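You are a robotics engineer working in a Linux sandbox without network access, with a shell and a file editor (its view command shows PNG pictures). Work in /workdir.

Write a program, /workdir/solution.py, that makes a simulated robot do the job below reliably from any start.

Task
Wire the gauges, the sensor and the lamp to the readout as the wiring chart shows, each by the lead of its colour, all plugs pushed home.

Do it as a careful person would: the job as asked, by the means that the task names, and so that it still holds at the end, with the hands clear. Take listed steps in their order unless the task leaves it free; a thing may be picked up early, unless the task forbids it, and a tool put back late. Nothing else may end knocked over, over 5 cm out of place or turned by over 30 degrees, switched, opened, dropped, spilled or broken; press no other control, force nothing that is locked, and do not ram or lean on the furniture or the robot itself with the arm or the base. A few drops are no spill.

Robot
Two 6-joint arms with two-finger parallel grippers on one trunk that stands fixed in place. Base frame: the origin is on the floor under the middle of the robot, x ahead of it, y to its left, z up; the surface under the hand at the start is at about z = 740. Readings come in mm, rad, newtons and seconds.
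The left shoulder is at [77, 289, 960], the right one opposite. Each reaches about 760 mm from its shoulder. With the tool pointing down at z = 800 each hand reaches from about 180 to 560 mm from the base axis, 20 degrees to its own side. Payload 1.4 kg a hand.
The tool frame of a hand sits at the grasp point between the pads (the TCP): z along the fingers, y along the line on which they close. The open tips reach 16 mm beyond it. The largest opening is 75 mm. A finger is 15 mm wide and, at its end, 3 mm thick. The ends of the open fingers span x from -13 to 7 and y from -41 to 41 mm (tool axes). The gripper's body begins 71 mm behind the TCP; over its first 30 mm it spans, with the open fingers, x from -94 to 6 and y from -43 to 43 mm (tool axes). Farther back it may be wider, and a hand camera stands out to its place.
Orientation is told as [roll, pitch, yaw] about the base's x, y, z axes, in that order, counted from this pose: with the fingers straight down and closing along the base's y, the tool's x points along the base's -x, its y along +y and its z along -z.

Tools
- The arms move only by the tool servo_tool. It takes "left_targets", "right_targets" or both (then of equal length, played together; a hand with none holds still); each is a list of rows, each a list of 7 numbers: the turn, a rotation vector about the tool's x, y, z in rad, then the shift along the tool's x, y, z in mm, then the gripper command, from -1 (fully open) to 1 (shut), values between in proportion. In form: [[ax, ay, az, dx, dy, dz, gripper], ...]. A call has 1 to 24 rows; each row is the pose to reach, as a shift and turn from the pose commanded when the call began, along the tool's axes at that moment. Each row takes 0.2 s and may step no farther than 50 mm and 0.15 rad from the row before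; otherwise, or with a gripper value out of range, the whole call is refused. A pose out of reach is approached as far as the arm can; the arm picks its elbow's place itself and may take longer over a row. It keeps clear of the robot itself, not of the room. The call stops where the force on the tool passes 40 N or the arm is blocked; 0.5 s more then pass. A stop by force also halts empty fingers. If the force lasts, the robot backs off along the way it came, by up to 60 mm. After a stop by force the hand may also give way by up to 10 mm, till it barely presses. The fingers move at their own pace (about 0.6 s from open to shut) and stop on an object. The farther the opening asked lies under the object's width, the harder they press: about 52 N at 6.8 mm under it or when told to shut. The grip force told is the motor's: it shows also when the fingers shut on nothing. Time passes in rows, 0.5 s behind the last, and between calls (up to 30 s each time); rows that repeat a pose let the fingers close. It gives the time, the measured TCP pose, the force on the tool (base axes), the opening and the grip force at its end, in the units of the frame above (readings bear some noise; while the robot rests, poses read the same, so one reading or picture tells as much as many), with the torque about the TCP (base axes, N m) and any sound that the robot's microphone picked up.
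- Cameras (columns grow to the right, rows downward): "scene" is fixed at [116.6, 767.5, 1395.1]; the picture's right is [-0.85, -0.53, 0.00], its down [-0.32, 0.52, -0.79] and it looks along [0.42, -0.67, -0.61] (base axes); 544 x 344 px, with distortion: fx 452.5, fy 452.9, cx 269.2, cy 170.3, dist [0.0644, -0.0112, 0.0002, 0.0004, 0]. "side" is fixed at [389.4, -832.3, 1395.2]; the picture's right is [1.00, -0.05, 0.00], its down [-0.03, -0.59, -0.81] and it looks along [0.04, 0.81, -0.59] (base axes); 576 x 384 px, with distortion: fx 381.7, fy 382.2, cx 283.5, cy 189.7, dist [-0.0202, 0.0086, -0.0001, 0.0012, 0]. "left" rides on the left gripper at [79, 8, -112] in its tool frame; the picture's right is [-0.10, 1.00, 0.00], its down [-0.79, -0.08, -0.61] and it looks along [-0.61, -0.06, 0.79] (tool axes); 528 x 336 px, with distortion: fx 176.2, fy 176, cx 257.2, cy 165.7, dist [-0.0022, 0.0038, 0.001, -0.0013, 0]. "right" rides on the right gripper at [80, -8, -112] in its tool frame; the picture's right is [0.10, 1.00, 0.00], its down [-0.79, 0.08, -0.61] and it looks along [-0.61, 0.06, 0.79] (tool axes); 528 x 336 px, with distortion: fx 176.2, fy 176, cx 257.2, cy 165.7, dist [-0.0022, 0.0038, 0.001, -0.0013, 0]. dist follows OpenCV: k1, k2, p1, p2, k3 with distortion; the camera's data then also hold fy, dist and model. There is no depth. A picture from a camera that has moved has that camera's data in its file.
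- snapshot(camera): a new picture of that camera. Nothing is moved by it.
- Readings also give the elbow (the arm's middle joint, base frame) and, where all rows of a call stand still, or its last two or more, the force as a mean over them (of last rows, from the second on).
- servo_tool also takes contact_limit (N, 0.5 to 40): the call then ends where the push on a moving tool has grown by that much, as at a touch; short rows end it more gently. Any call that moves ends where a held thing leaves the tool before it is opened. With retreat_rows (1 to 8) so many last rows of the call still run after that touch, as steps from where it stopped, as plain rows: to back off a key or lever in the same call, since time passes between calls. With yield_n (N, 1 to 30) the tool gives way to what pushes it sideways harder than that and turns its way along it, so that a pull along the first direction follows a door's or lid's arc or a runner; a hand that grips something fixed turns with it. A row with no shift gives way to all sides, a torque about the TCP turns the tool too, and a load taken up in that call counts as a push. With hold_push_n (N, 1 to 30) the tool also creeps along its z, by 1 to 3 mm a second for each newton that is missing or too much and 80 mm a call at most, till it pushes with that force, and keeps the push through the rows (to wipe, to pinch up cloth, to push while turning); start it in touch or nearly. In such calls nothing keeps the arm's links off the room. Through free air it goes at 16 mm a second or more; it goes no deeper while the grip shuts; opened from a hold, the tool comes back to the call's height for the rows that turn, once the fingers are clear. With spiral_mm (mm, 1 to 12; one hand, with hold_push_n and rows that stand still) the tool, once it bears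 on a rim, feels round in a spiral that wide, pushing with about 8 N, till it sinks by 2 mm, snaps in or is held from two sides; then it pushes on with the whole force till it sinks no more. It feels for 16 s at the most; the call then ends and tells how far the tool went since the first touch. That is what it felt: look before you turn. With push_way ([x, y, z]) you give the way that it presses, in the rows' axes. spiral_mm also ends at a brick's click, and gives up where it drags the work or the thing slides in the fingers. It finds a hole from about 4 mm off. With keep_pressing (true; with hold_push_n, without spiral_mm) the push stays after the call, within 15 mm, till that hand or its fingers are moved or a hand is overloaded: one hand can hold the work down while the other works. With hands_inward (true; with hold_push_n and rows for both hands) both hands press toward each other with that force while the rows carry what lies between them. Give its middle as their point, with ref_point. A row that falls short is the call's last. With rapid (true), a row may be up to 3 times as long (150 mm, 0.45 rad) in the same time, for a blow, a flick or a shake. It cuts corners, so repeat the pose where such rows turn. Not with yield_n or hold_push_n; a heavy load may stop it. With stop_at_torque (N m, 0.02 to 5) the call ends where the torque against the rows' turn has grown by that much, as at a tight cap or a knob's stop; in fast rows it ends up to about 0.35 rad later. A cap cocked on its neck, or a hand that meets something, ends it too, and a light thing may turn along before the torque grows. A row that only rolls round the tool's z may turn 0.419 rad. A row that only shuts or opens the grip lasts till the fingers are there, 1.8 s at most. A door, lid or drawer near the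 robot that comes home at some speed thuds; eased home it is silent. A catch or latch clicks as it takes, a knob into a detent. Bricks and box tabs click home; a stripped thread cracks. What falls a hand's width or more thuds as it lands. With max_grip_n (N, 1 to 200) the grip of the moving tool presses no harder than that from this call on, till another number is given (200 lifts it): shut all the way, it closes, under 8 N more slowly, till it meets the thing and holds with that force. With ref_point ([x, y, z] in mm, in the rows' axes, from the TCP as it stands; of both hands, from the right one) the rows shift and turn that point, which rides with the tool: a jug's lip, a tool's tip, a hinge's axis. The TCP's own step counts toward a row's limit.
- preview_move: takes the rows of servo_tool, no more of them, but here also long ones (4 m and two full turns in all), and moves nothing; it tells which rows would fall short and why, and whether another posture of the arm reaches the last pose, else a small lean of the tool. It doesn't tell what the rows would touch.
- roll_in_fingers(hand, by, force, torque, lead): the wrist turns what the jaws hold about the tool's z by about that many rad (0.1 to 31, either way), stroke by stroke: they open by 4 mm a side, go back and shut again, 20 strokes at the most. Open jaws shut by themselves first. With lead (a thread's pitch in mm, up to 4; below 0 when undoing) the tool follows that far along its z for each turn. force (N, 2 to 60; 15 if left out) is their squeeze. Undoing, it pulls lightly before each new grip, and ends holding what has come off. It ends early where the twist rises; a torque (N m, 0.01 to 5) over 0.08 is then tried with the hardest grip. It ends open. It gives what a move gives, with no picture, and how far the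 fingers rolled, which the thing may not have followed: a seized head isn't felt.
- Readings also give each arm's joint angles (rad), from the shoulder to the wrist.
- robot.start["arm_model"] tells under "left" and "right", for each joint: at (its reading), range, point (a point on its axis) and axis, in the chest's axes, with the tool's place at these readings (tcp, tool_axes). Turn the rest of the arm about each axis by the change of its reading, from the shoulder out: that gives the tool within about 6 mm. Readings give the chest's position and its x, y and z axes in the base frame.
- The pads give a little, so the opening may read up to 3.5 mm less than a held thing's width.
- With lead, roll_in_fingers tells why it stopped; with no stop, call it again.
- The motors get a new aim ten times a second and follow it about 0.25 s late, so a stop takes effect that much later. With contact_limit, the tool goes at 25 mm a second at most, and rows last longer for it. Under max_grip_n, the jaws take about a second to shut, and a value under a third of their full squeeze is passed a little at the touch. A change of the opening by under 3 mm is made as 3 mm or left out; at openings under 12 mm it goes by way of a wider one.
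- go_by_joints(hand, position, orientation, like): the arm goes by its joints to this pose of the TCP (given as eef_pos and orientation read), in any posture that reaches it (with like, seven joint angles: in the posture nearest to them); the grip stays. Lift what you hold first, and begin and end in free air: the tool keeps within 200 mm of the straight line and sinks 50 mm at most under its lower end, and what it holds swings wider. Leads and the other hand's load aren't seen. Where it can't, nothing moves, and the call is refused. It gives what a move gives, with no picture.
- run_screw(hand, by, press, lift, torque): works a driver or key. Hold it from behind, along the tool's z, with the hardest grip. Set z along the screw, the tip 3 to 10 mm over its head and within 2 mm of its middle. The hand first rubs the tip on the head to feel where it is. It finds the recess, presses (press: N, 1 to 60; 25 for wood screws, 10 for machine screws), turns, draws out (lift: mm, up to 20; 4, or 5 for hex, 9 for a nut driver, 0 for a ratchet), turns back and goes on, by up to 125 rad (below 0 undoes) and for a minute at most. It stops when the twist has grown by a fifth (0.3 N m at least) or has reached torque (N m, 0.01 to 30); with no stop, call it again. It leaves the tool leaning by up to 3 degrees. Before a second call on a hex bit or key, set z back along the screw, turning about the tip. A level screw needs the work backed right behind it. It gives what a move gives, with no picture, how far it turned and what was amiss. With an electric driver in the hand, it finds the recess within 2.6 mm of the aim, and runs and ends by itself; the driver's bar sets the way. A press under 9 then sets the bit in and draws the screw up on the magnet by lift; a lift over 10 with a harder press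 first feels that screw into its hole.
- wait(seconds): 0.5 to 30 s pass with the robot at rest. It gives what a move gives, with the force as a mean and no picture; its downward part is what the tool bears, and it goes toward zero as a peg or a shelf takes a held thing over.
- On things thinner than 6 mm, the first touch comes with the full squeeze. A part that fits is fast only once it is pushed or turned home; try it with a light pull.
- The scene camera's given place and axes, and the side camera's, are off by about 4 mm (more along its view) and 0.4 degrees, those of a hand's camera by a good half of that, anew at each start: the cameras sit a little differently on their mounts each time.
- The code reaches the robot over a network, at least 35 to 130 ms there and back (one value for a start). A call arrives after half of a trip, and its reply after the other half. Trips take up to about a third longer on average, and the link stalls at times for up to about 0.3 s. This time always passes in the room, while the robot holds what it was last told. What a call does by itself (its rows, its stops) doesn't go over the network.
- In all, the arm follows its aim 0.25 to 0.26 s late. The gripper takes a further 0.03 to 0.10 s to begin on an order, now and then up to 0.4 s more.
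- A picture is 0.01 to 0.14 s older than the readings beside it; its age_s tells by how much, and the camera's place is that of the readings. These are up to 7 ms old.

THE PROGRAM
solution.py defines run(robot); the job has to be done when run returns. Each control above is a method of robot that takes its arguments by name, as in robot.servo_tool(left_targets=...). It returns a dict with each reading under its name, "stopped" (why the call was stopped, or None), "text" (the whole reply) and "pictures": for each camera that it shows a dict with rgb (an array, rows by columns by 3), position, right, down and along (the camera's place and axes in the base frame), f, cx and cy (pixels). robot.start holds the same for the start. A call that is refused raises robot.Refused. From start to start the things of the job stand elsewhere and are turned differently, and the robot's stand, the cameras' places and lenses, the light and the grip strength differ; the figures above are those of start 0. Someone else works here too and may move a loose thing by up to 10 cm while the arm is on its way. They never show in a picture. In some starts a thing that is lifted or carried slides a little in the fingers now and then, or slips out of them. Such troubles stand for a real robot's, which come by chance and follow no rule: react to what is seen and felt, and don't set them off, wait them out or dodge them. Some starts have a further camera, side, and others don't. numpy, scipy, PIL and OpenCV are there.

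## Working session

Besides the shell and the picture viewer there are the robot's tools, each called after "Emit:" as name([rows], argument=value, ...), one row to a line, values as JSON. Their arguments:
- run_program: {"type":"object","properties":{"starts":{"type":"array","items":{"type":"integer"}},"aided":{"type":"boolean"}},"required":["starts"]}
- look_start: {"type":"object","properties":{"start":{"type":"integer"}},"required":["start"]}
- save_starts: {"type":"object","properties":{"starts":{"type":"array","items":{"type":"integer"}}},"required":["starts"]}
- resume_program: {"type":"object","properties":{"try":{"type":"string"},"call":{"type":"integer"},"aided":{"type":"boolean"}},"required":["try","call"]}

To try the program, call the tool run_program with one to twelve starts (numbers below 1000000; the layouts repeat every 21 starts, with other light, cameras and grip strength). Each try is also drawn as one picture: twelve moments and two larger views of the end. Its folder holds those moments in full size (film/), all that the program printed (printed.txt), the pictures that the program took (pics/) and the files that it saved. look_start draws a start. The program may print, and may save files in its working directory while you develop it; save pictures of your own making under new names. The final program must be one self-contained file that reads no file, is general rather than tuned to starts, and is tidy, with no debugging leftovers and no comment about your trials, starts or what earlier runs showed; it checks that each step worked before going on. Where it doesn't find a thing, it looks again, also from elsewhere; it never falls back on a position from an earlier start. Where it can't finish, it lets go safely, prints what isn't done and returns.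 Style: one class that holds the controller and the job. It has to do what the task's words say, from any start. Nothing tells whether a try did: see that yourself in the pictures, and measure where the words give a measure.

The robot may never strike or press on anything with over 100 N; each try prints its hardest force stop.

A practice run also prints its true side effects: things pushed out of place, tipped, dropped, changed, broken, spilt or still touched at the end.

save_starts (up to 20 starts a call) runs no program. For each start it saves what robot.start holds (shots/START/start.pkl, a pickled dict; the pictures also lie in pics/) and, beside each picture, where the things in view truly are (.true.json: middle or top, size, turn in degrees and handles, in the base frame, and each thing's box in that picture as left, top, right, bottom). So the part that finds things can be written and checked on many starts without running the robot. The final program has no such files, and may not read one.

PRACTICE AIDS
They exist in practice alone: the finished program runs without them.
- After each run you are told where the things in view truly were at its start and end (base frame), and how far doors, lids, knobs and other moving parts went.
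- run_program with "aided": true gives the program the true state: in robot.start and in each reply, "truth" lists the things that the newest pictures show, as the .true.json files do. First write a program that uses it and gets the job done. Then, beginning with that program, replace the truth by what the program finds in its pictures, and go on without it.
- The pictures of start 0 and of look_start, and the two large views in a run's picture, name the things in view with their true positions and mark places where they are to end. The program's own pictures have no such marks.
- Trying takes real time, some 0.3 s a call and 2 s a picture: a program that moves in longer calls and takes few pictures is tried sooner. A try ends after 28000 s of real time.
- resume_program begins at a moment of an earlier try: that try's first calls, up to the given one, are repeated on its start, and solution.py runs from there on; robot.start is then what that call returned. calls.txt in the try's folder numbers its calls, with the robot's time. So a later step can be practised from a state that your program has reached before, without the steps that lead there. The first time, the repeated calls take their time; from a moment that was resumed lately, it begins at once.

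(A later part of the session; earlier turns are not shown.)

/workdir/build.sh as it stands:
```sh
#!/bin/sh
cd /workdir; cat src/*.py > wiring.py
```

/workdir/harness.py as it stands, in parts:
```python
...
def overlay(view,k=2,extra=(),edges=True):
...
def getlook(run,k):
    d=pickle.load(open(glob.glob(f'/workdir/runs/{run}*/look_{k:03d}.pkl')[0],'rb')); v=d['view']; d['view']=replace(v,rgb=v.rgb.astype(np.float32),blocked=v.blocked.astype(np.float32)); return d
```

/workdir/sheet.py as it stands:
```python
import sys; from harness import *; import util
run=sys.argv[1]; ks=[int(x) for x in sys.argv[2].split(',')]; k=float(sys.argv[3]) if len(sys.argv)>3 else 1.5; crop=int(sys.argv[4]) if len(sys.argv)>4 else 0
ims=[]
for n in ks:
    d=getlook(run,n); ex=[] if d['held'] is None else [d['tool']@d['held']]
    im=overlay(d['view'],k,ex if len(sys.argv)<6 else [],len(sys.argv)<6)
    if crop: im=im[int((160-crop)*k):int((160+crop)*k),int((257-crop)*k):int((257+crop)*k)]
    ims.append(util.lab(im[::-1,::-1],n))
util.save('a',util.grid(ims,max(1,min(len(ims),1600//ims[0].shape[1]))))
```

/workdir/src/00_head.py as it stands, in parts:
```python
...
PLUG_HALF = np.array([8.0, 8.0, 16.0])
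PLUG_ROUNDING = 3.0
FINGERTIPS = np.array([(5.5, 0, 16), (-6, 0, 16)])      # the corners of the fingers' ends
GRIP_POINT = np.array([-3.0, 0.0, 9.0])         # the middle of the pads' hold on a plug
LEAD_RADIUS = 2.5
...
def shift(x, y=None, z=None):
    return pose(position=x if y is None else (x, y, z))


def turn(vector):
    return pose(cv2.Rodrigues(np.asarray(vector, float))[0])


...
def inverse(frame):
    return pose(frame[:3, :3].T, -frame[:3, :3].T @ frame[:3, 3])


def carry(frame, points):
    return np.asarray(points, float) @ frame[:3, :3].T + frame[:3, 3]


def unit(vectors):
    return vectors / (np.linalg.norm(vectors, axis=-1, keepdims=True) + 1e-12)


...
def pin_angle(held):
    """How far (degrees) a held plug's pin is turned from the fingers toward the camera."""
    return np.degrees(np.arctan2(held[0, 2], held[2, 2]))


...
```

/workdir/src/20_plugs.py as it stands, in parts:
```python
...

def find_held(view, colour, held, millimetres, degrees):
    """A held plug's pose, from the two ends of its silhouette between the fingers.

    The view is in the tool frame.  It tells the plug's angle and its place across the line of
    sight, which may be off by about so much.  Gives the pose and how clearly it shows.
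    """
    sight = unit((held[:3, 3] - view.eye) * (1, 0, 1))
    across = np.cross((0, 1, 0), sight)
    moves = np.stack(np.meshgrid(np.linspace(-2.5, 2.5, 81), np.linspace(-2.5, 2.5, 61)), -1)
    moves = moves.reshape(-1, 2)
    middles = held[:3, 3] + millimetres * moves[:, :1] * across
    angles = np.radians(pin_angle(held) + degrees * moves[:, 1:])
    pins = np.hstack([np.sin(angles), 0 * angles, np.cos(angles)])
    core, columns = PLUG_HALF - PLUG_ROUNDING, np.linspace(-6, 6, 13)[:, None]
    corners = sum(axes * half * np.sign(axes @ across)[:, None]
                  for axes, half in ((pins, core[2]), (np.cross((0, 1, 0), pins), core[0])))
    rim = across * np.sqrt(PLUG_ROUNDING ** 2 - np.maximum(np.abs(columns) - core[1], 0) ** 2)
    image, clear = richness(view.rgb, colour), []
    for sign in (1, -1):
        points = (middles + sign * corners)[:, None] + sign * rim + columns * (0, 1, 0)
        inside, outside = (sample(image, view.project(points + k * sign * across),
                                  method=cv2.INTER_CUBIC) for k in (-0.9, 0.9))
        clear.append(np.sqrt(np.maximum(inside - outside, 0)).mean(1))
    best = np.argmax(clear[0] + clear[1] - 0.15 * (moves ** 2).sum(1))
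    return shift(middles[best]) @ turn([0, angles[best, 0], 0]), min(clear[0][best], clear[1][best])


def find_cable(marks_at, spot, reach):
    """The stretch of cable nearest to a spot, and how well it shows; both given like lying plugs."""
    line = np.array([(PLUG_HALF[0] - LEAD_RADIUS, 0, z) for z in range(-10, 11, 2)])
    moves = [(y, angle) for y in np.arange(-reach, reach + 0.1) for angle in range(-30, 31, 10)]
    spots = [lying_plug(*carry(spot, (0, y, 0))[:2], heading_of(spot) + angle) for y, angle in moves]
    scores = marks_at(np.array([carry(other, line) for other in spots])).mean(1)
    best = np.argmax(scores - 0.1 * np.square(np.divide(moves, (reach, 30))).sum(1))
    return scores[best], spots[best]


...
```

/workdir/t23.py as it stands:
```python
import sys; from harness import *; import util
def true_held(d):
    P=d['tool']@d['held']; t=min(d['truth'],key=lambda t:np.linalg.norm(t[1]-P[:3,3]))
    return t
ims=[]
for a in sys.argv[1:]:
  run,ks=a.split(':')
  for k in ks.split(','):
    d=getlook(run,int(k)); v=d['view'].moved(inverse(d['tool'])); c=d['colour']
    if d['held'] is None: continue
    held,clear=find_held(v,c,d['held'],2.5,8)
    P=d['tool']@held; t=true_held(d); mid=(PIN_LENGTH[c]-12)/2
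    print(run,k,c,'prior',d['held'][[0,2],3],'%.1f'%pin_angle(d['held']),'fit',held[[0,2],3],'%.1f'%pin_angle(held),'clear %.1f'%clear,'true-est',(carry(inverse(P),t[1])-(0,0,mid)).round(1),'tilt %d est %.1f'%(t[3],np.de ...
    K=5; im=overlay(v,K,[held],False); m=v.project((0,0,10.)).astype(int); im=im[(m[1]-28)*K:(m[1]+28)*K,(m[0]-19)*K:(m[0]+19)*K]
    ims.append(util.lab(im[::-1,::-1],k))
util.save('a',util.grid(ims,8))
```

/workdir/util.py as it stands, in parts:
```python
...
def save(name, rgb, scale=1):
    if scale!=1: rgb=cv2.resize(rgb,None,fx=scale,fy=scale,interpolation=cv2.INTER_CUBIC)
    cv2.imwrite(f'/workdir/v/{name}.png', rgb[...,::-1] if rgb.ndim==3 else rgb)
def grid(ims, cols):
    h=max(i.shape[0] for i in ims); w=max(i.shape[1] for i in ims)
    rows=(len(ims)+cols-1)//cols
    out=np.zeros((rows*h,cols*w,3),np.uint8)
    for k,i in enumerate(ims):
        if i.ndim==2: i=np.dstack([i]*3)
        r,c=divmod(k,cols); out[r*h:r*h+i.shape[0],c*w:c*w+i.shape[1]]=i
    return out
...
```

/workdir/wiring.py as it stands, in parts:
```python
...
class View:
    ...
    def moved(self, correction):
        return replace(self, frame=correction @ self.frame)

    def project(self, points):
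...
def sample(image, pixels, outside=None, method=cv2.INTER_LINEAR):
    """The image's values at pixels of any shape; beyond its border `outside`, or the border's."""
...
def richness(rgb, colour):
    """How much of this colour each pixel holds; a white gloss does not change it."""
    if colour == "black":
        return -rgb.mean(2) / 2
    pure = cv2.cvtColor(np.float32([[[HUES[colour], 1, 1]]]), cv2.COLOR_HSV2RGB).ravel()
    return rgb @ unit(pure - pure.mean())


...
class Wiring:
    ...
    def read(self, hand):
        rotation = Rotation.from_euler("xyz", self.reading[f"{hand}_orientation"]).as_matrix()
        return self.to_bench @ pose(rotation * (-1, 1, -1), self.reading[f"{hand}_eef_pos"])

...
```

Emit:
resume_program(try="020_start0", call=71, aided=true)

```text
start 0: the program crashed; ended at 190 s after 111 calls; force stops 0; side effects: wire red lead a is still touched; picture: runs/022_start0/film.png
truly, at the start (base frame, mm): yellow lead middle [444.0, 311.0, 743.0]; yellow plug middle [428.0, 198.0, 748.0], turned 58.0 degrees; yellow plug middle [358.0, 237.0, 748.0], turned 76.0 degrees; red lead middle [514.0, 450.0, 743.0]; red plug middle [587.0, 363.0, 748.0], turned 105.0 degrees; red plug middle [512.0, 336.0, 748.0], turned 125.0 degrees; blue lead middle [457.0, -418.0, 744.0]; blue plug middle [495.0, -312.0, 748.0], turned 138.0 degrees; blue plug middle [417.0, -312.0, 748.0], turned -90.0 degrees; black lead middle [597.0, -425.0, 743.0]; black plug middle [624.0, -317.0, 748.0], turned 95.0 degrees; black plug middle [545.0, -327.0, 748.0], turned 89.0 degrees; orange lead middle [420.0, -273.0, 743.0]; orange plug middle [489.0, -186.0, 748.0], turned 74.0 degrees; orange plug middle [413.0, -162.0, 748.0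], turned 79.0 degrees
truly, at the end (base frame, mm): yellow lead middle [443.0, 312.0, 743.0]; yellow plug middle [429.0, 200.0, 748.0], turned 105.0 degrees; yellow plug middle [346.0, 244.0, 748.0], turned 45.0 degrees; red lead middle [421.0, 23.0, 815.0]; red plug middle [383.0, 32.0, 830.0], turned 40.0 degrees; red plug middle [502.0, 100.0, 774.0], turned -93.0 degrees; blue lead middle [457.0, -418.0, 744.0]; blue plug middle [495.0, -312.0, 748.0], turned 138.0 degrees; blue plug middle [417.0, -312.0, 748.0], turned -90.0 degrees; black lead middle [597.0, -425.0, 743.0]; black plug middle [624.0, -317.0, 748.0], turned 95.0 degrees; black plug middle [545.0, -327.0, 748.0], turned 89.0 degrees; orange lead middle [420.0, -273.0, 743.0]; orange plug middle [489.0, -186.0, 748.0], turned 74.0 degrees; orange plug middle [413.0, -162.0, 748.0], turned 79.0 degrees; wiring chart middle [804.0, 135.0, 903.0], turned -89.0 degrees
Traceback (most recent call last):
  File "solution.py", line 5, in run
    j.stand_up('left','red'); j.insert('left','red','3'); j.park('left'); j.mark('x'); j.wire()
                              ~~~~~~~~^^^^^^^^^^^^^^^^^^
  File "/workdir/wiring.py", line 1341, in insert
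    raise Trouble(f"the {colour} pin did not find its socket")
wiring.Trouble: the red pin did not find its socket
```

```bash
cd /workdir && grep -v '^  look\|^   table' runs/022_start0/log.txt | sed 's/\[0. 0.\] share 0.00//; s/pitch 0.0 roll 0.0 share 0.00//' | head -150
```

```text
  pivot 1.2 6.6
  pivot 3.4 7.0
  pivot 5.0 5.1
  pivot 3.2 5.6
  pivot -6.1 5.4
  pivot -2.4 5.2
  pivot -2.4 4.9
   held [5.4  0.   8.33] alpha -5.3 
   held clear 3.0true-est [-2.9 -1.2  1.3] tilt 30 est 51 [ 8.33  0.   10.13] alpha -25.3 
   held clear 6.1true-est [-4.   0.6  2.2] tilt 20 est 5 [ 8.33  0.   10.13] alpha -29.3 
   held clear 6.2true-est [-3.2  0.2  3. ] tilt 24 est 1 [ 8.33  0.   10.13] alpha -29.3 
  press 6 [-1.83  8.58  3.16] [2.1, 0.4, 5.2] False
   held short 1.2 [8.91 0.   9.12] alpha -29.3 
   held clear 6.1true-est [-4.   0.5  3.2] tilt 25 est 0 [9.32 0.   9.35] alpha -30.0 
  press 6 [-1.14 -0.3   2.13] [-1.9, 0.4, 6.5] False
  press 6 [-4.74  0.05  2.52] [0.0, 2.2, 7.1] False
  press 6 [2.48 0.1  2.09] [-0.6, -0.5, 4.4] False
  press 6 [0.03 4.06 2.86] [-0.3, 1.6, 6.4] False
  press 6 [-1.06 -3.55  2.53] [0.1, 1.4, 7.6] False
  press 6 [-7.57 -0.31  4.37] [-0.2, 0.7, 6.1] False
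  press 6 [ 7.34 -0.42  2.54] [0.0, 1.7, 6.9] False
  press 6 [-3.6   3.73  2.65] [2.4, 1.0, 7.9] False
  press 6 [ 2.51 -2.61  2.05] [1.7, 0.6, 6.4] False
  press 6 [-3.26 -4.12  2.31] [2.0, 1.5, 6.6] False
  press 6 [2.52 3.59 2.7 ] [1.7, 1.3, 8.2] False
```

```bash
cd /workdir && cat > t24.py <<'E'
import sys; from harness import *; import util
ims=[]
for a in sys.argv[1:]:
  run,ks=a.split(':')
  for k in ks.split(','):
    d=getlook(run,int(k)); v=d['view'].moved(inverse(d['tool'])); c=d['colour']
    K=7; im=overlay(v,K,[d['held']],False); m=v.project((0,0,10.)).astype(int); sl=np.s_[(m[1]-34)*K:(m[1]+34)*K,(m[0]-14)*K:(m[0]+14)*K]
    r=richness(v.rgb,c); r=r-r[m[1]-30:m[1]+30,m[0]-10:m[0]+10].min(); r=cv2.resize(np.clip(r*2.5,0,255).astype(np.uint8),None,fx=K,fy=K,interpolation=cv2.INTER_CUBIC)
    ims+=[util.lab(im[sl][::-1,::-1],k),np.dstack([r[sl][::-1,::-1]]*3)]
util.save('a',util.grid(ims,8))
E
python t24.py 022:23,24,25 021:25
```

```text
(no output)
```

View /workdir/v/a.png

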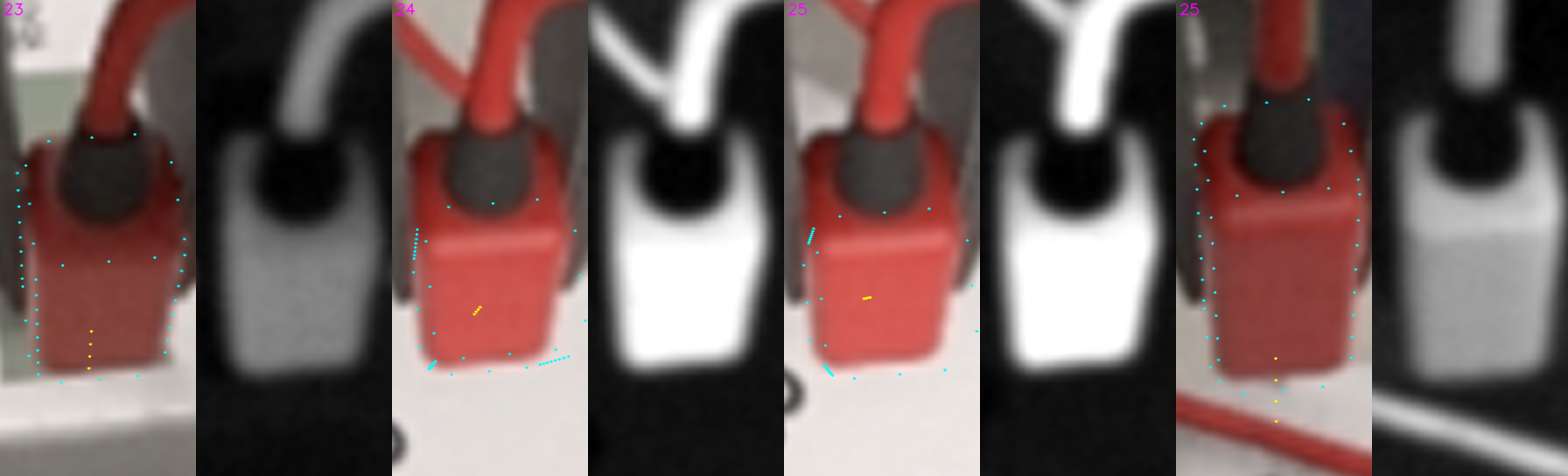

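```bash
cd /workdir && python - <<'E'
p='src/20_plugs.py'; s=open(p).read()
a=s.index("def find_held"); b=s.index("def find_cable")
s=s[:a]+'''def held_edges(lean):
    """The edges across a held plug that is seen from behind, leaning by so much (rad) toward x.

    Gives points in its frame, with the ways in which its colour ends there, for the front of
    the body, its rear beside the sleeve, and the sleeve's foot.
    """
    side, core = np.sign(lean) or 1, PLUG_HALF - PLUG_ROUNDING
    out = side * np.array([np.cos(lean), 0, np.sin(lean)])
    edges = []
    for sign, columns in ((1, np.linspace(-6, 6, 9)), (-1, np.array([-6, -5.3, -4.6, 4.6, 5.3, 6]))):
        bulge = np.sqrt(PLUG_ROUNDING ** 2 - np.maximum(np.abs(columns) - core[1], 0) ** 2)
        points = (side * core[0], 0, core[2]) + np.outer(bulge, out) + np.outer(columns, (0, 1, 0))
        edges.append((sign * points, np.tile(sign * out, (len(points), 1))))
    around = np.linspace(-1, 1, 7)
    ring = np.c_[side * np.cos(around), np.sin(around), 0 * around]
    return edges + [(SLEEVE_RADIUS * ring - (0, 0, PLUG_HALF[2]), -ring)]


def find_held(view, colour, held, millimetres, degrees):
    """A held plug's pose, from a view in the tool frame, and how clearly the plug shows.

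    The view tells the plug's angle and its place across the line of sight; `held` may be off in
    these by about so much.
    """
    sight = unit((held[:3, 3] - view.eye) * (1, 0, 1))
    image, steps = richness(view.rgb, colour), np.linspace(-2.5, 2.5, 81)
    moves = np.outer(millimetres * steps, np.cross((0, 1, 0), sight))[:, None]
    best = (-np.inf, held, 0)
    for step in steps:
        plug = held @ turn([0, np.radians(degrees * step), 0])
        lean = np.radians(pin_angle(plug)) - np.arctan2(sight[0], sight[2])
        clear = []
        for points, ways in held_edges(lean)[:2 if colour == "black" else 3]:
            inside, outside = (sample(image, view.project(carry(plug, points + k * ways) + moves),
                                      method=cv2.INTER_CUBIC) for k in (-0.9, 0.9))
            clear.append(np.sqrt(np.maximum(inside - outside, 0)).mean(1))
        scores = np.sum(clear, 0) - 0.15 * (steps ** 2 + step ** 2)
        k = scores.argmax()
        if scores[k] > best[0]:
            best = (scores[k], shift(moves[k, 0]) @ plug, np.min(clear, 0)[k])
    return best[1:]


'''+s[b:]
open(p,'w').write(s)
p='src/00_head.py'; s=open(p).read()
s=s.replace("PLUG_ROUNDING = 3.0\n","PLUG_ROUNDING = 3.0\nSLEEVE_RADIUS = 5.0\n")
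open(p,'w').write(s)
E
sh build.sh; python t23.py 020:21,22,23,24,25,26,30,31 021:22,23,24,25,26 018:7,8,9 022:23,24,25,26
```

```text
020 21 red prior [-1.67 13.95] -49.9 fit [-3.11 13.02] -51.9 clear 3.2 true-est [ 0.2 -0.6 -1.1] tilt 89 est 87.6
020 22 red prior [-1.67 13.95] -49.9 fit [-2.46 13.44] -48.9 clear 1.8 true-est [ 0.3 -0.7 -1.1] tilt 59 est 59.0
020 23 red prior [-1.67 13.95] -49.9 fit [-2.59 13.36] -48.9 clear 2.0 true-est [ 0.6 -0.3 -1.5] tilt 58 est 59.0
020 24 red prior [-1.67 13.95] -49.9 fit [-2.59 13.36] -49.4 clear 2.0 true-est [ 0.6 -0.4 -1.9] tilt 62 est 63.2
020 25 red prior [-1.67 13.95] -49.9 fit [-2.72 13.27] -48.4 clear 2.0 true-est [ 0.5 -1.3 -1.9] tilt 64 est 65.2
020 26 red prior [-1.67 13.95] -49.9 fit [-0.88 14.46] -29.9 clear 3.2 true-est [ 0.9 -0.8 -4.2] tilt 51 est 51.5
020 30 red prior [ 2.   15.19] 29.1 fit [ 1.2 14.7] 9.1 clear 2.2 true-est [ 5.5 -0.6 -6. ] tilt 26 est 19.8
020 31 red prior [ 2.   15.19] 29.1 fit [ 1.06 14.62] 9.1 clear 2.4 true-est [ 5.3 -0.8 -5.8] tilt 26 est 19.9
021 22 red prior [-1.67 13.95] -49.9 fit [-2.46 13.44] -48.9 clear 1.9 true-est [ 0.3 -1.  -1.6] tilt 59 est 59.2
021 23 red prior [5.03 7.01] 13.0 fit [4.49 6.68] 4.0 clear 2.3 true-est [ 1.9 -0.6 -1.9] tilt 46 est 44.8
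021 24 red prior [5.03 7.01] 13.0 fit [4.76 6.84] 4.0 clear 3.7 true-est [ 2.1 -0.6 -1.9] tilt 10 est 9.0
021 25 red prior [5.03 7.01] 13.0 fit [4.89 6.92] 4.0 clear 3.9 true-est [ 1.8 -0.5 -1.4] tilt 10 est 9.0
021 26 red prior [6.49 4.66] 13.0 fit [6.36 4.58] 3.0 clear 3.4 true-est [ 0.5 -0.2  1.2] tilt 10 est 10.0
018 7 red prior [-0.04 17.15] -50.7 fit [-0.44 16.91] -50.7 clear 1.6 true-est [-0.5 -0.7  1.9] tilt 90 est 88.6
018 8 red prior [-0.04 17.15] -50.7 fit [ 0.36 17.4 ] -50.7 clear 3.8 true-est [-0.4 -4.2  1. ] tilt 89 est 89.6
018 9 red prior [-0.04 17.15] -50.7 fit [-0.31 16.99] -50.2 clear 4.2 true-est [-0.4 -5.   0.3] tilt 89 est 89.5
022 23 red prior [5.4  8.33] -5.3 fit [4.6  7.84] -5.3 clear 2.4 true-est [ 0.4 -1.2  2.1] tilt 30 est 30.8
022 24 red prior [ 8.33 10.13] -25.3 fit [4.27 7.78] -6.8 clear 3.7 true-est [-0.6  0.6  2.3] tilt 20 est 18.0
022 25 red prior [ 8.33 10.13] -29.3 fit [4.27 7.79] -9.3 clear 4.2 true-est [-0.   0.2  3.3] tilt 24 est 19.6
022 26 red prior [8.91 9.12] -29.3 fit [5.13 6.92] -9.3 clear 4.2 true-est [-0.6  0.5  3.2] tilt 25 est 20.5
```

Emit:
resume_program(try="020_start0", call=71, aided=true)

```text
start 0: the program crashed; ended at 250 s after 136 calls; force stops 0; side effects: wire blue lead is still touched; picture: runs/023_start0/film.png
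truly, at the start (base frame, mm): yellow lead middle [444.0, 311.0, 743.0]; yellow plug middle [428.0, 198.0, 748.0], turned 58.0 degrees; yellow plug middle [358.0, 237.0, 748.0], turned 76.0 degrees; red lead middle [514.0, 450.0, 743.0]; red plug middle [587.0, 363.0, 748.0], turned 105.0 degrees; red plug middle [512.0, 336.0, 748.0], turned 125.0 degrees; blue lead middle [457.0, -418.0, 744.0]; blue plug middle [495.0, -312.0, 748.0], turned 138.0 degrees; blue plug middle [417.0, -312.0, 748.0], turned -90.0 degrees; black lead middle [597.0, -425.0, 743.0]; black plug middle [624.0, -317.0, 748.0], turned 95.0 degrees; black plug middle [545.0, -327.0, 748.0], turned 89.0 degrees; orange lead middle [420.0, -273.0, 743.0]; orange plug middle [489.0, -186.0, 748.0], turned 74.0 degrees; orange plug middle [413.0, -162.0, 748.0], turned 79.0 degrees
truly, at the end (base frame, mm): yellow lead middle [443.0, 312.0, 743.0]; yellow plug middle [429.0, 200.0, 748.0], turned 105.0 degrees; yellow plug middle [346.0, 244.0, 748.0], turned 45.0 degrees; red lead middle [398.0, 22.0, 807.0]; red plug middle [382.0, 30.0, 797.0], turned -5.0 degrees; red plug middle [502.0, 100.0, 774.0], turned -75.0 degrees; blue lead middle [387.0, -99.0, 778.0]; blue plug middle [502.0, -25.0, 774.0], turned 175.0 degrees; blue plug middle [429.0, -232.0, 753.0], turned -131.0 degrees; black lead middle [597.0, -425.0, 743.0]; black plug middle [624.0, -317.0, 748.0], turned 95.0 degrees; black plug middle [545.0, -327.0, 748.0], turned 89.0 degrees; orange lead middle [420.0, -272.0, 743.0]; orange plug middle [489.0, -186.0, 748.0], turned 74.0 degrees; orange plug middle [414.0, -161.0, 748.0], turned 63.0 degrees
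Traceback (most recent call last):
  File "/workdir/wiring.py", line 1383, in connect
    if not self.fetch(hand, colour, ways, failures):
           ~~~~~~~~~~^^^^^^^^^^^^^^^^^^^^^^^^^^^^^^
  File "/workdir/wiring.py", line 1255, in fetch
    self.put_down(hand, colour)
    ~~~~~~~~~~~~~^^^^^^^^^^^^^^
  File "/workdir/wiring.py", line 1206, in put_down
    self.bring(hand, shift(0, 0, 30) @ tool)
    ~~~~~~~~~~^^^^^^^^^^^^^^^^^^^^^^^^^^^^^^
  File "/workdir/wiring.py", line 1046, in bring
    self.travel(hand, goal, via)
    ~~~~~~~~~~~^^^^^^^^^^^^^^^^^
  File "/workdir/wiring.py", line 1027, in travel
    raise Trouble(f"the {hand} hand finds no free way")
wiring.Trouble: the right hand finds no free way

During handling of the above exception, another exception occurred:

Traceback (most recent call last):
  File "solution.py", line 5, in run
    j.stand_up('left','red'); j.insert('left','red','3'); j.park('left'); j.mark('x'); j.wire()
                                                                                       ~~~~~~^^
  File "/workdir/wiring.py", line 1423, in wire
    self.connect(hand, colour, channel)
    ~~~~~~~~~~~~^^^^^^^^^^^^^^^^^^^^^^^
  File "/workdir/wiring.py", line 1396, in connect
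    self.recover(hand, colour)
    ~~~~~~~~~~~~^^^^^^^^^^^^^^
  File "/workdir/wiring.py", line 1402, in recover
    self.put_down(hand, colour)
    ~~~~~~~~~~~~~^^^^^^^^^^^^^^
  File "/workdir/wiring.py", line 1206, in put_down
    self.bring(hand, shift(0, 0, 30) @ tool)
    ~~~~~~~~~~^^^^^^^^^^^^^^^^^^^^^^^^^^^^^^
  File "/workdir/wiring.py", line 1046, in bring
    self.travel(hand, goal, via)
    ~~~~~~~~~~~^^^^^^^^^^^^^^^^^
  File "/workdir/wiring.py", line 1027, in travel
    raise Trouble(f"the {hand} hand finds no free way")
wiring.Trouble: the right hand finds no free way
```

```bash
cd /workdir && cat > lg.sh <<'E'
#!/bin/sh
grep -v '^  look\|^   table\|^  pivot\|^down' /workdir/runs/$1*/log.txt | sed 's/\[0. 0.\] share 0.00//; s/pitch 0.0 roll 0.0 share 0.00//; s/ (the readings are from after.*//' 
E
sh lg.sh 023 | head -170
```

```text
   held [5.19 0.   8.68] alpha -7.3 
   held clear 2.4true-est [ 0.  -1.4  1.5] tilt 31 est 32 [4.66 0.   8.36] alpha -5.8 
   held clear 3.5true-est [-0.9 -0.   1.3] tilt 0 est 5 [5.72 0.   9.02] alpha -0.8 
   held clear 3.2true-est [-0.3 -0.2  1.3] tilt 4 est 3 [5.19 0.   8.69] alpha -4.8 
  press 6 [-0.47  9.38  1.17] [0.0, 0.2, 7.3] False
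   held short -0.8 [4.7  0.   9.49] alpha -4.8 
   held clear 3.5true-est [0.5 0.8 0.7] tilt 1 est 1 [3.63 0.   8.84] alpha -5.3 
  press 6 [-1.29 -0.21 10.24] [0.3, 1.2, 9.0] False
  press 9 [-1.53 -0.31 10.73] [-0.7, 0.6, 10.1] False
  press 12 [-1.54  0.36 11.84] [0.1, -0.6, 14.0] False
  press 15 [-1.86  0.46 13.63] [0.7, 0.2, 16.7] False
  press 18 [-1.37 -0.12 16.43] [-0.5, 0.9, 16.6] True
MARK x call 118 t 140.3
   found 1.00 [ 142.12 -342.86    8.  ] heading 90.0 
   found 1.00 [  64.97 -342.86    8.  ] heading 90.0 
  option True pick (40, 0)
   held [-3.04  0.6  15.02] alpha -50.6 [ 0.67 -0.1 ] share 0.96
MARK ring gauge_held call 135 t 160.8
   held clear 3.3true-est [-0.2 -0.6 -4.1] tilt 91 est 87 [-1.74  0.   15.89] alpha -53.6 
   held clear 3.7true-est [-0.3 -0.1 -3.3] tilt 88 est 89 [-2.66  0.   15.3 ] alpha -52.6 
  press 6 [-0.23  7.9   6.24] [-4.7, 1.1, 1.1] False
   held short 4.2 [-0.19  0.   11.55] alpha -52.6 
   held clear 0.4true-est [0.7 0.2 0.7] tilt 89 est 89 [ 2.03  0.   13.01] alpha -45.1 
  press 6 [-0.84 -2.52  9.95] [-8.4, -1.8, 3.1] False
  press 9 [-2.23 -3.28 11.87] [-9.1, 0.9, 3.8] False
  press 12 [-2.41 -3.95 13.68] [-13.3, 0.7, 5.2] False
  press 15 [-3.19 -3.43 18.27] [-12.6, 1.3, 3.3] True
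MARK ring gauge_done call 168 t 194.7
   found 1.00 [  65.85 -266.11    8.  ] heading -60.0 
  option True pick (40, 0)
Trying again: the fingers missed the blue plug.
   found 1.00 [  67.02 -265.68    8.  ] heading -72.0 
  option False pick (15, 0)
Trying again: the fingers missed the blue plug.
   found 1.00 [  71.01 -265.68    8.  ] heading -75.0 
  option False pinch (20, 0)
   cable 1.00 [  24.28 -176.91    8.  ] heading -55.0 
   cable 1.00 [  24.28 -176.91    8.  ] heading -55.0 
pinched t 249.0 p [  19.64 -169.17   17.41] d [0.45 0.45 3.51] [-0.16  0.11  0.22] F [-0.9, 0.8, 11.3] w 2.8 52.1
   rest [  80. -260.    8.] heading 56.9 
Trying again: the right hand finds no free way.
   rest [  80. -260.    8.] heading 56.9 
```

```bash
cd /workdir && sed -n '/MARK ring gauge_done/,$p' runs/023_start0/log.txt | head -60; tail -45 runs/023_start0/calls.txt | cut -c1-200 | head -24
```

```text
MARK ring gauge_done call 168 t 194.7
  look 42 right call 170 backing 214 corr [ 0.33 -0.71  0.12] [-0.09 -0.13 -0.07] 
   found 1.00 [  65.85 -266.11    8.  ] heading -60.0 pitch 0.0 roll 0.0 share 0.00
  option True pick (40, 0)
  look 43 right call 172 backing 79 corr [ 0.72 -1.18  0.68] [ 0.18 -0.4   0.02] 
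   table [  70.37 -273.18    8.1 ] heading -68.9 pitch -0.4 roll 0.2 share 0.46
  look 44 right call 174 backing 67 corr [ 0.06  1.38 -0.44] [ 0.07 -0.25  0.37] 
   table [  69.95 -273.27    9.22] heading -68.9 pitch -0.4 roll -0.1 share 0.25
  look 45 right call 176 backing 62 corr [-0.11 -0.55  0.63] [ 0.05  0.19 -0.07] 
   table [  70.08 -273.21    9.69] heading -69.2 pitch -1.5 roll -0.3 share 0.21
  look 46 right call 178 backing 80 corr [-0.32  0.69 -0.29] [-0.04 -0.16  0.09] 
   table [  69.57 -273.27   10.46] heading -69.6 pitch -2.2 roll -0.3 share 0.29
Trying again: the fingers missed the blue plug.
  look 47 right call 183 backing 221 corr [ 0.05  0.75 -0.18] [-0.02  0.01  0.15] 
   found 1.00 [  67.02 -265.68    8.  ] heading -72.0 pitch 0.0 roll 0.0 share 0.00
  option False pick (15, 0)
  look 48 right call 185 backing 97 corr [-0.72 -0.75  1.  ] [ 0.12  0.27 -0.28] 
   table [  68.07 -267.94    8.06] heading -77.3 pitch -0.1 roll -0.6 share 0.39
  look 49 right call 187 backing 74 corr [ 0.35  0.31 -0.14] [-0.17 -0.1   0.14] 
   table [  68.37 -268.19    8.22] heading -76.3 pitch -0.1 roll -0.8 share 0.21
  look 50 right call 189 backing 73 corr [-0.15  0.98  0.62] [-0.12  0.1   0.19] 
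   table [  68.15 -268.69    8.53] heading -76.0 pitch -0.4 roll -0.9 share 0.21
  look 51 right call 191 backing 55 corr [ 0.04 -0.73  0.88] [-0.13  0.42 -0.13] 
   table [  68.93 -268.49    8.84] heading -74.8 pitch -0.2 roll -1.3 share 0.32
Trying again: the fingers missed the blue plug.
  look 52 right call 196 backing 218 corr [-0.19  0.59 -0.05] [-0.02 -0.01  0.07] 
   found 1.00 [  71.01 -265.68    8.  ] heading -75.0 pitch 0.0 roll 0.0 share 0.00
  option False pinch (20, 0)
  look 53 right call 198 backing 120 corr [ 0.04  0.36 -0.13] [-0.1  -0.13 -0.02] 
   cable 1.00 [  24.28 -176.91    8.  ] heading -55.0 pitch 0.0 roll 0.0 share 0.00
  look 54 right call 200 backing 114 corr [ 0.42  0.52 -0.42] [-0.11 -0.19  0.12] 
   cable 1.00 [  24.28 -176.91    8.  ] heading -55.0 pitch 0.0 roll 0.0 share 0.00
down t 245.2 p [  20.25 -169.92   23.48] d [ 1.08 -0.3   0.57] [ 0.05 -0.21  0.02] F [0.2, 0.2, -0.2] w 30.2 0.1
down t 246.1 p [  18.95 -169.94   21.2 ] d [-0.23 -0.31  1.29] [-0.01 -0.12  0.04] F [0.4, -0.7, 0.1] w 30.2 0.1
down t 246.9 p [  19.04 -169.25   18.11] d [-0.14  0.37  1.19] [ 0.06 -0.01  0.13] F [-0.7, -0.6, 2.1] w 30.2 0.1
down t 247.7 p [  18.94 -170.15   17.5 ] d [-0.24 -0.53  3.59] [-0.    0.08  0.09] F [-1.6, -0.1, 7.5] w 30.2 0.1
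pinched t 249.0 p [  19.64 -169.17   17.41] d [0.45 0.45 3.51] [-0.16  0.11  0.22] F [-0.9, 0.8, 11.3] w 2.8 52.1
   rest [  80. -260.    8.] heading 56.9 pitch 0.0 roll 0.0 share 0.00
Trying again: the right hand finds no free way.
   rest [  80. -260.    8.] heading 56.9 pitch 0.0 roll 0.0 share 0.00
163 190.8 s servo_tool
164 191.8 s servo_tool
165 193.0 s servo_tool
166 193.1 s snapshot
167 194.7 s servo_tool
168 194.8 s snapshot
169 198.3 s servo_tool
170 198.4 s snapshot
171 203.7 s servo_tool
172 203.8 s snapshot
173 205.5 s servo_tool
174 205.6 s snapshot
175 206.9 s servo_tool
176 207.0 s snapshot
177 208.2 s servo_tool
178 208.4 s snapshot
179 209.8 s servo_tool
180 211.0 s servo_tool
181 212.1 s servo_tool
182 216.9 s servo_tool
183 217.0 s snapshot
184 222.2 s servo_tool
185 222.3 s snapshot
186 224.0 s servo_tool
```

View /workdir/runs/023_start0/film.png

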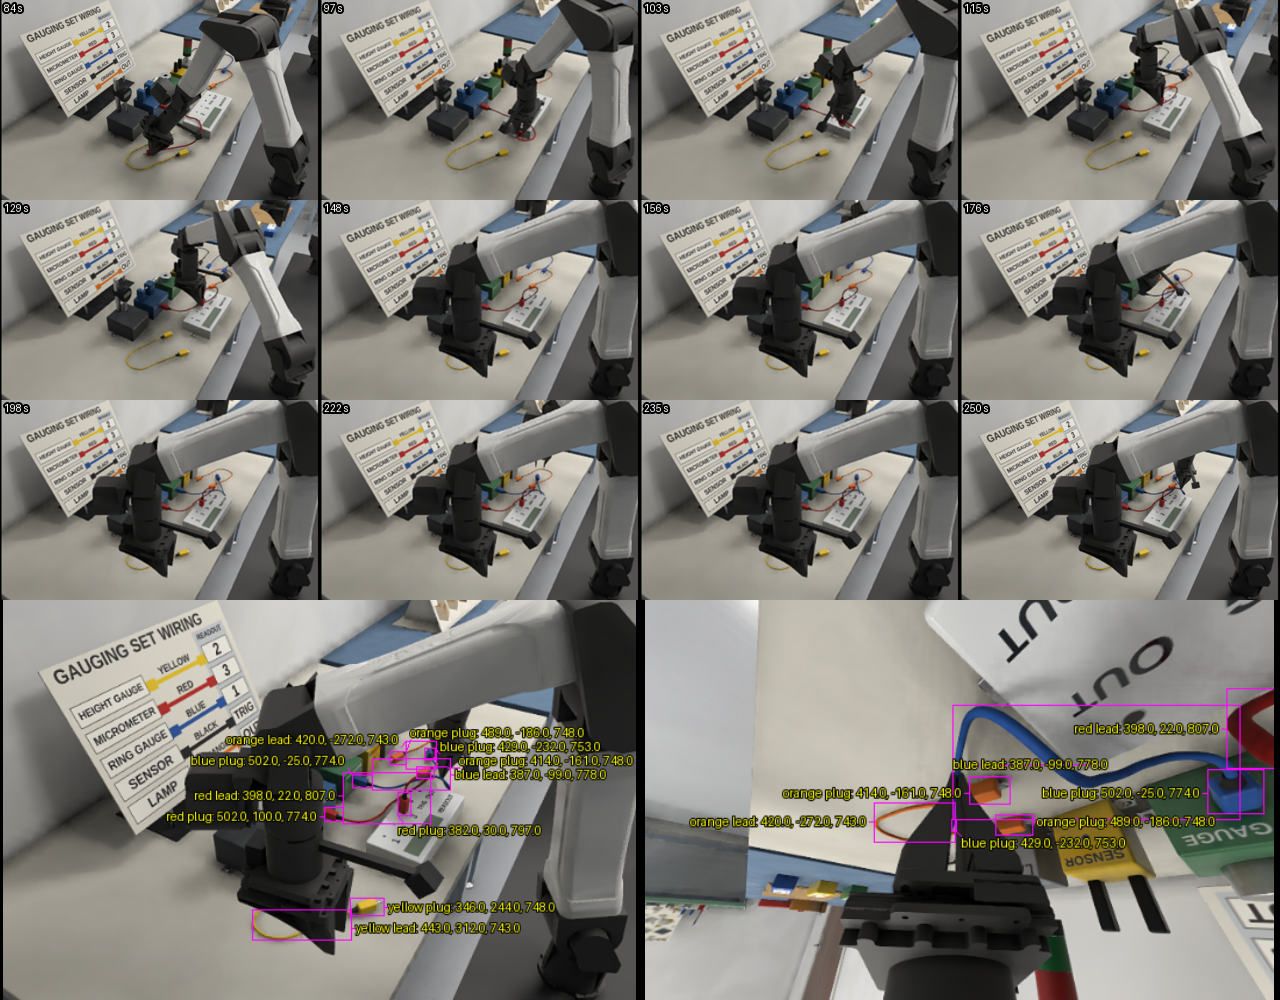

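```bash
cd /workdir && python sheet.py 023 42,43,44,46,48,51 3 85 x
```

```text
(no output)
```

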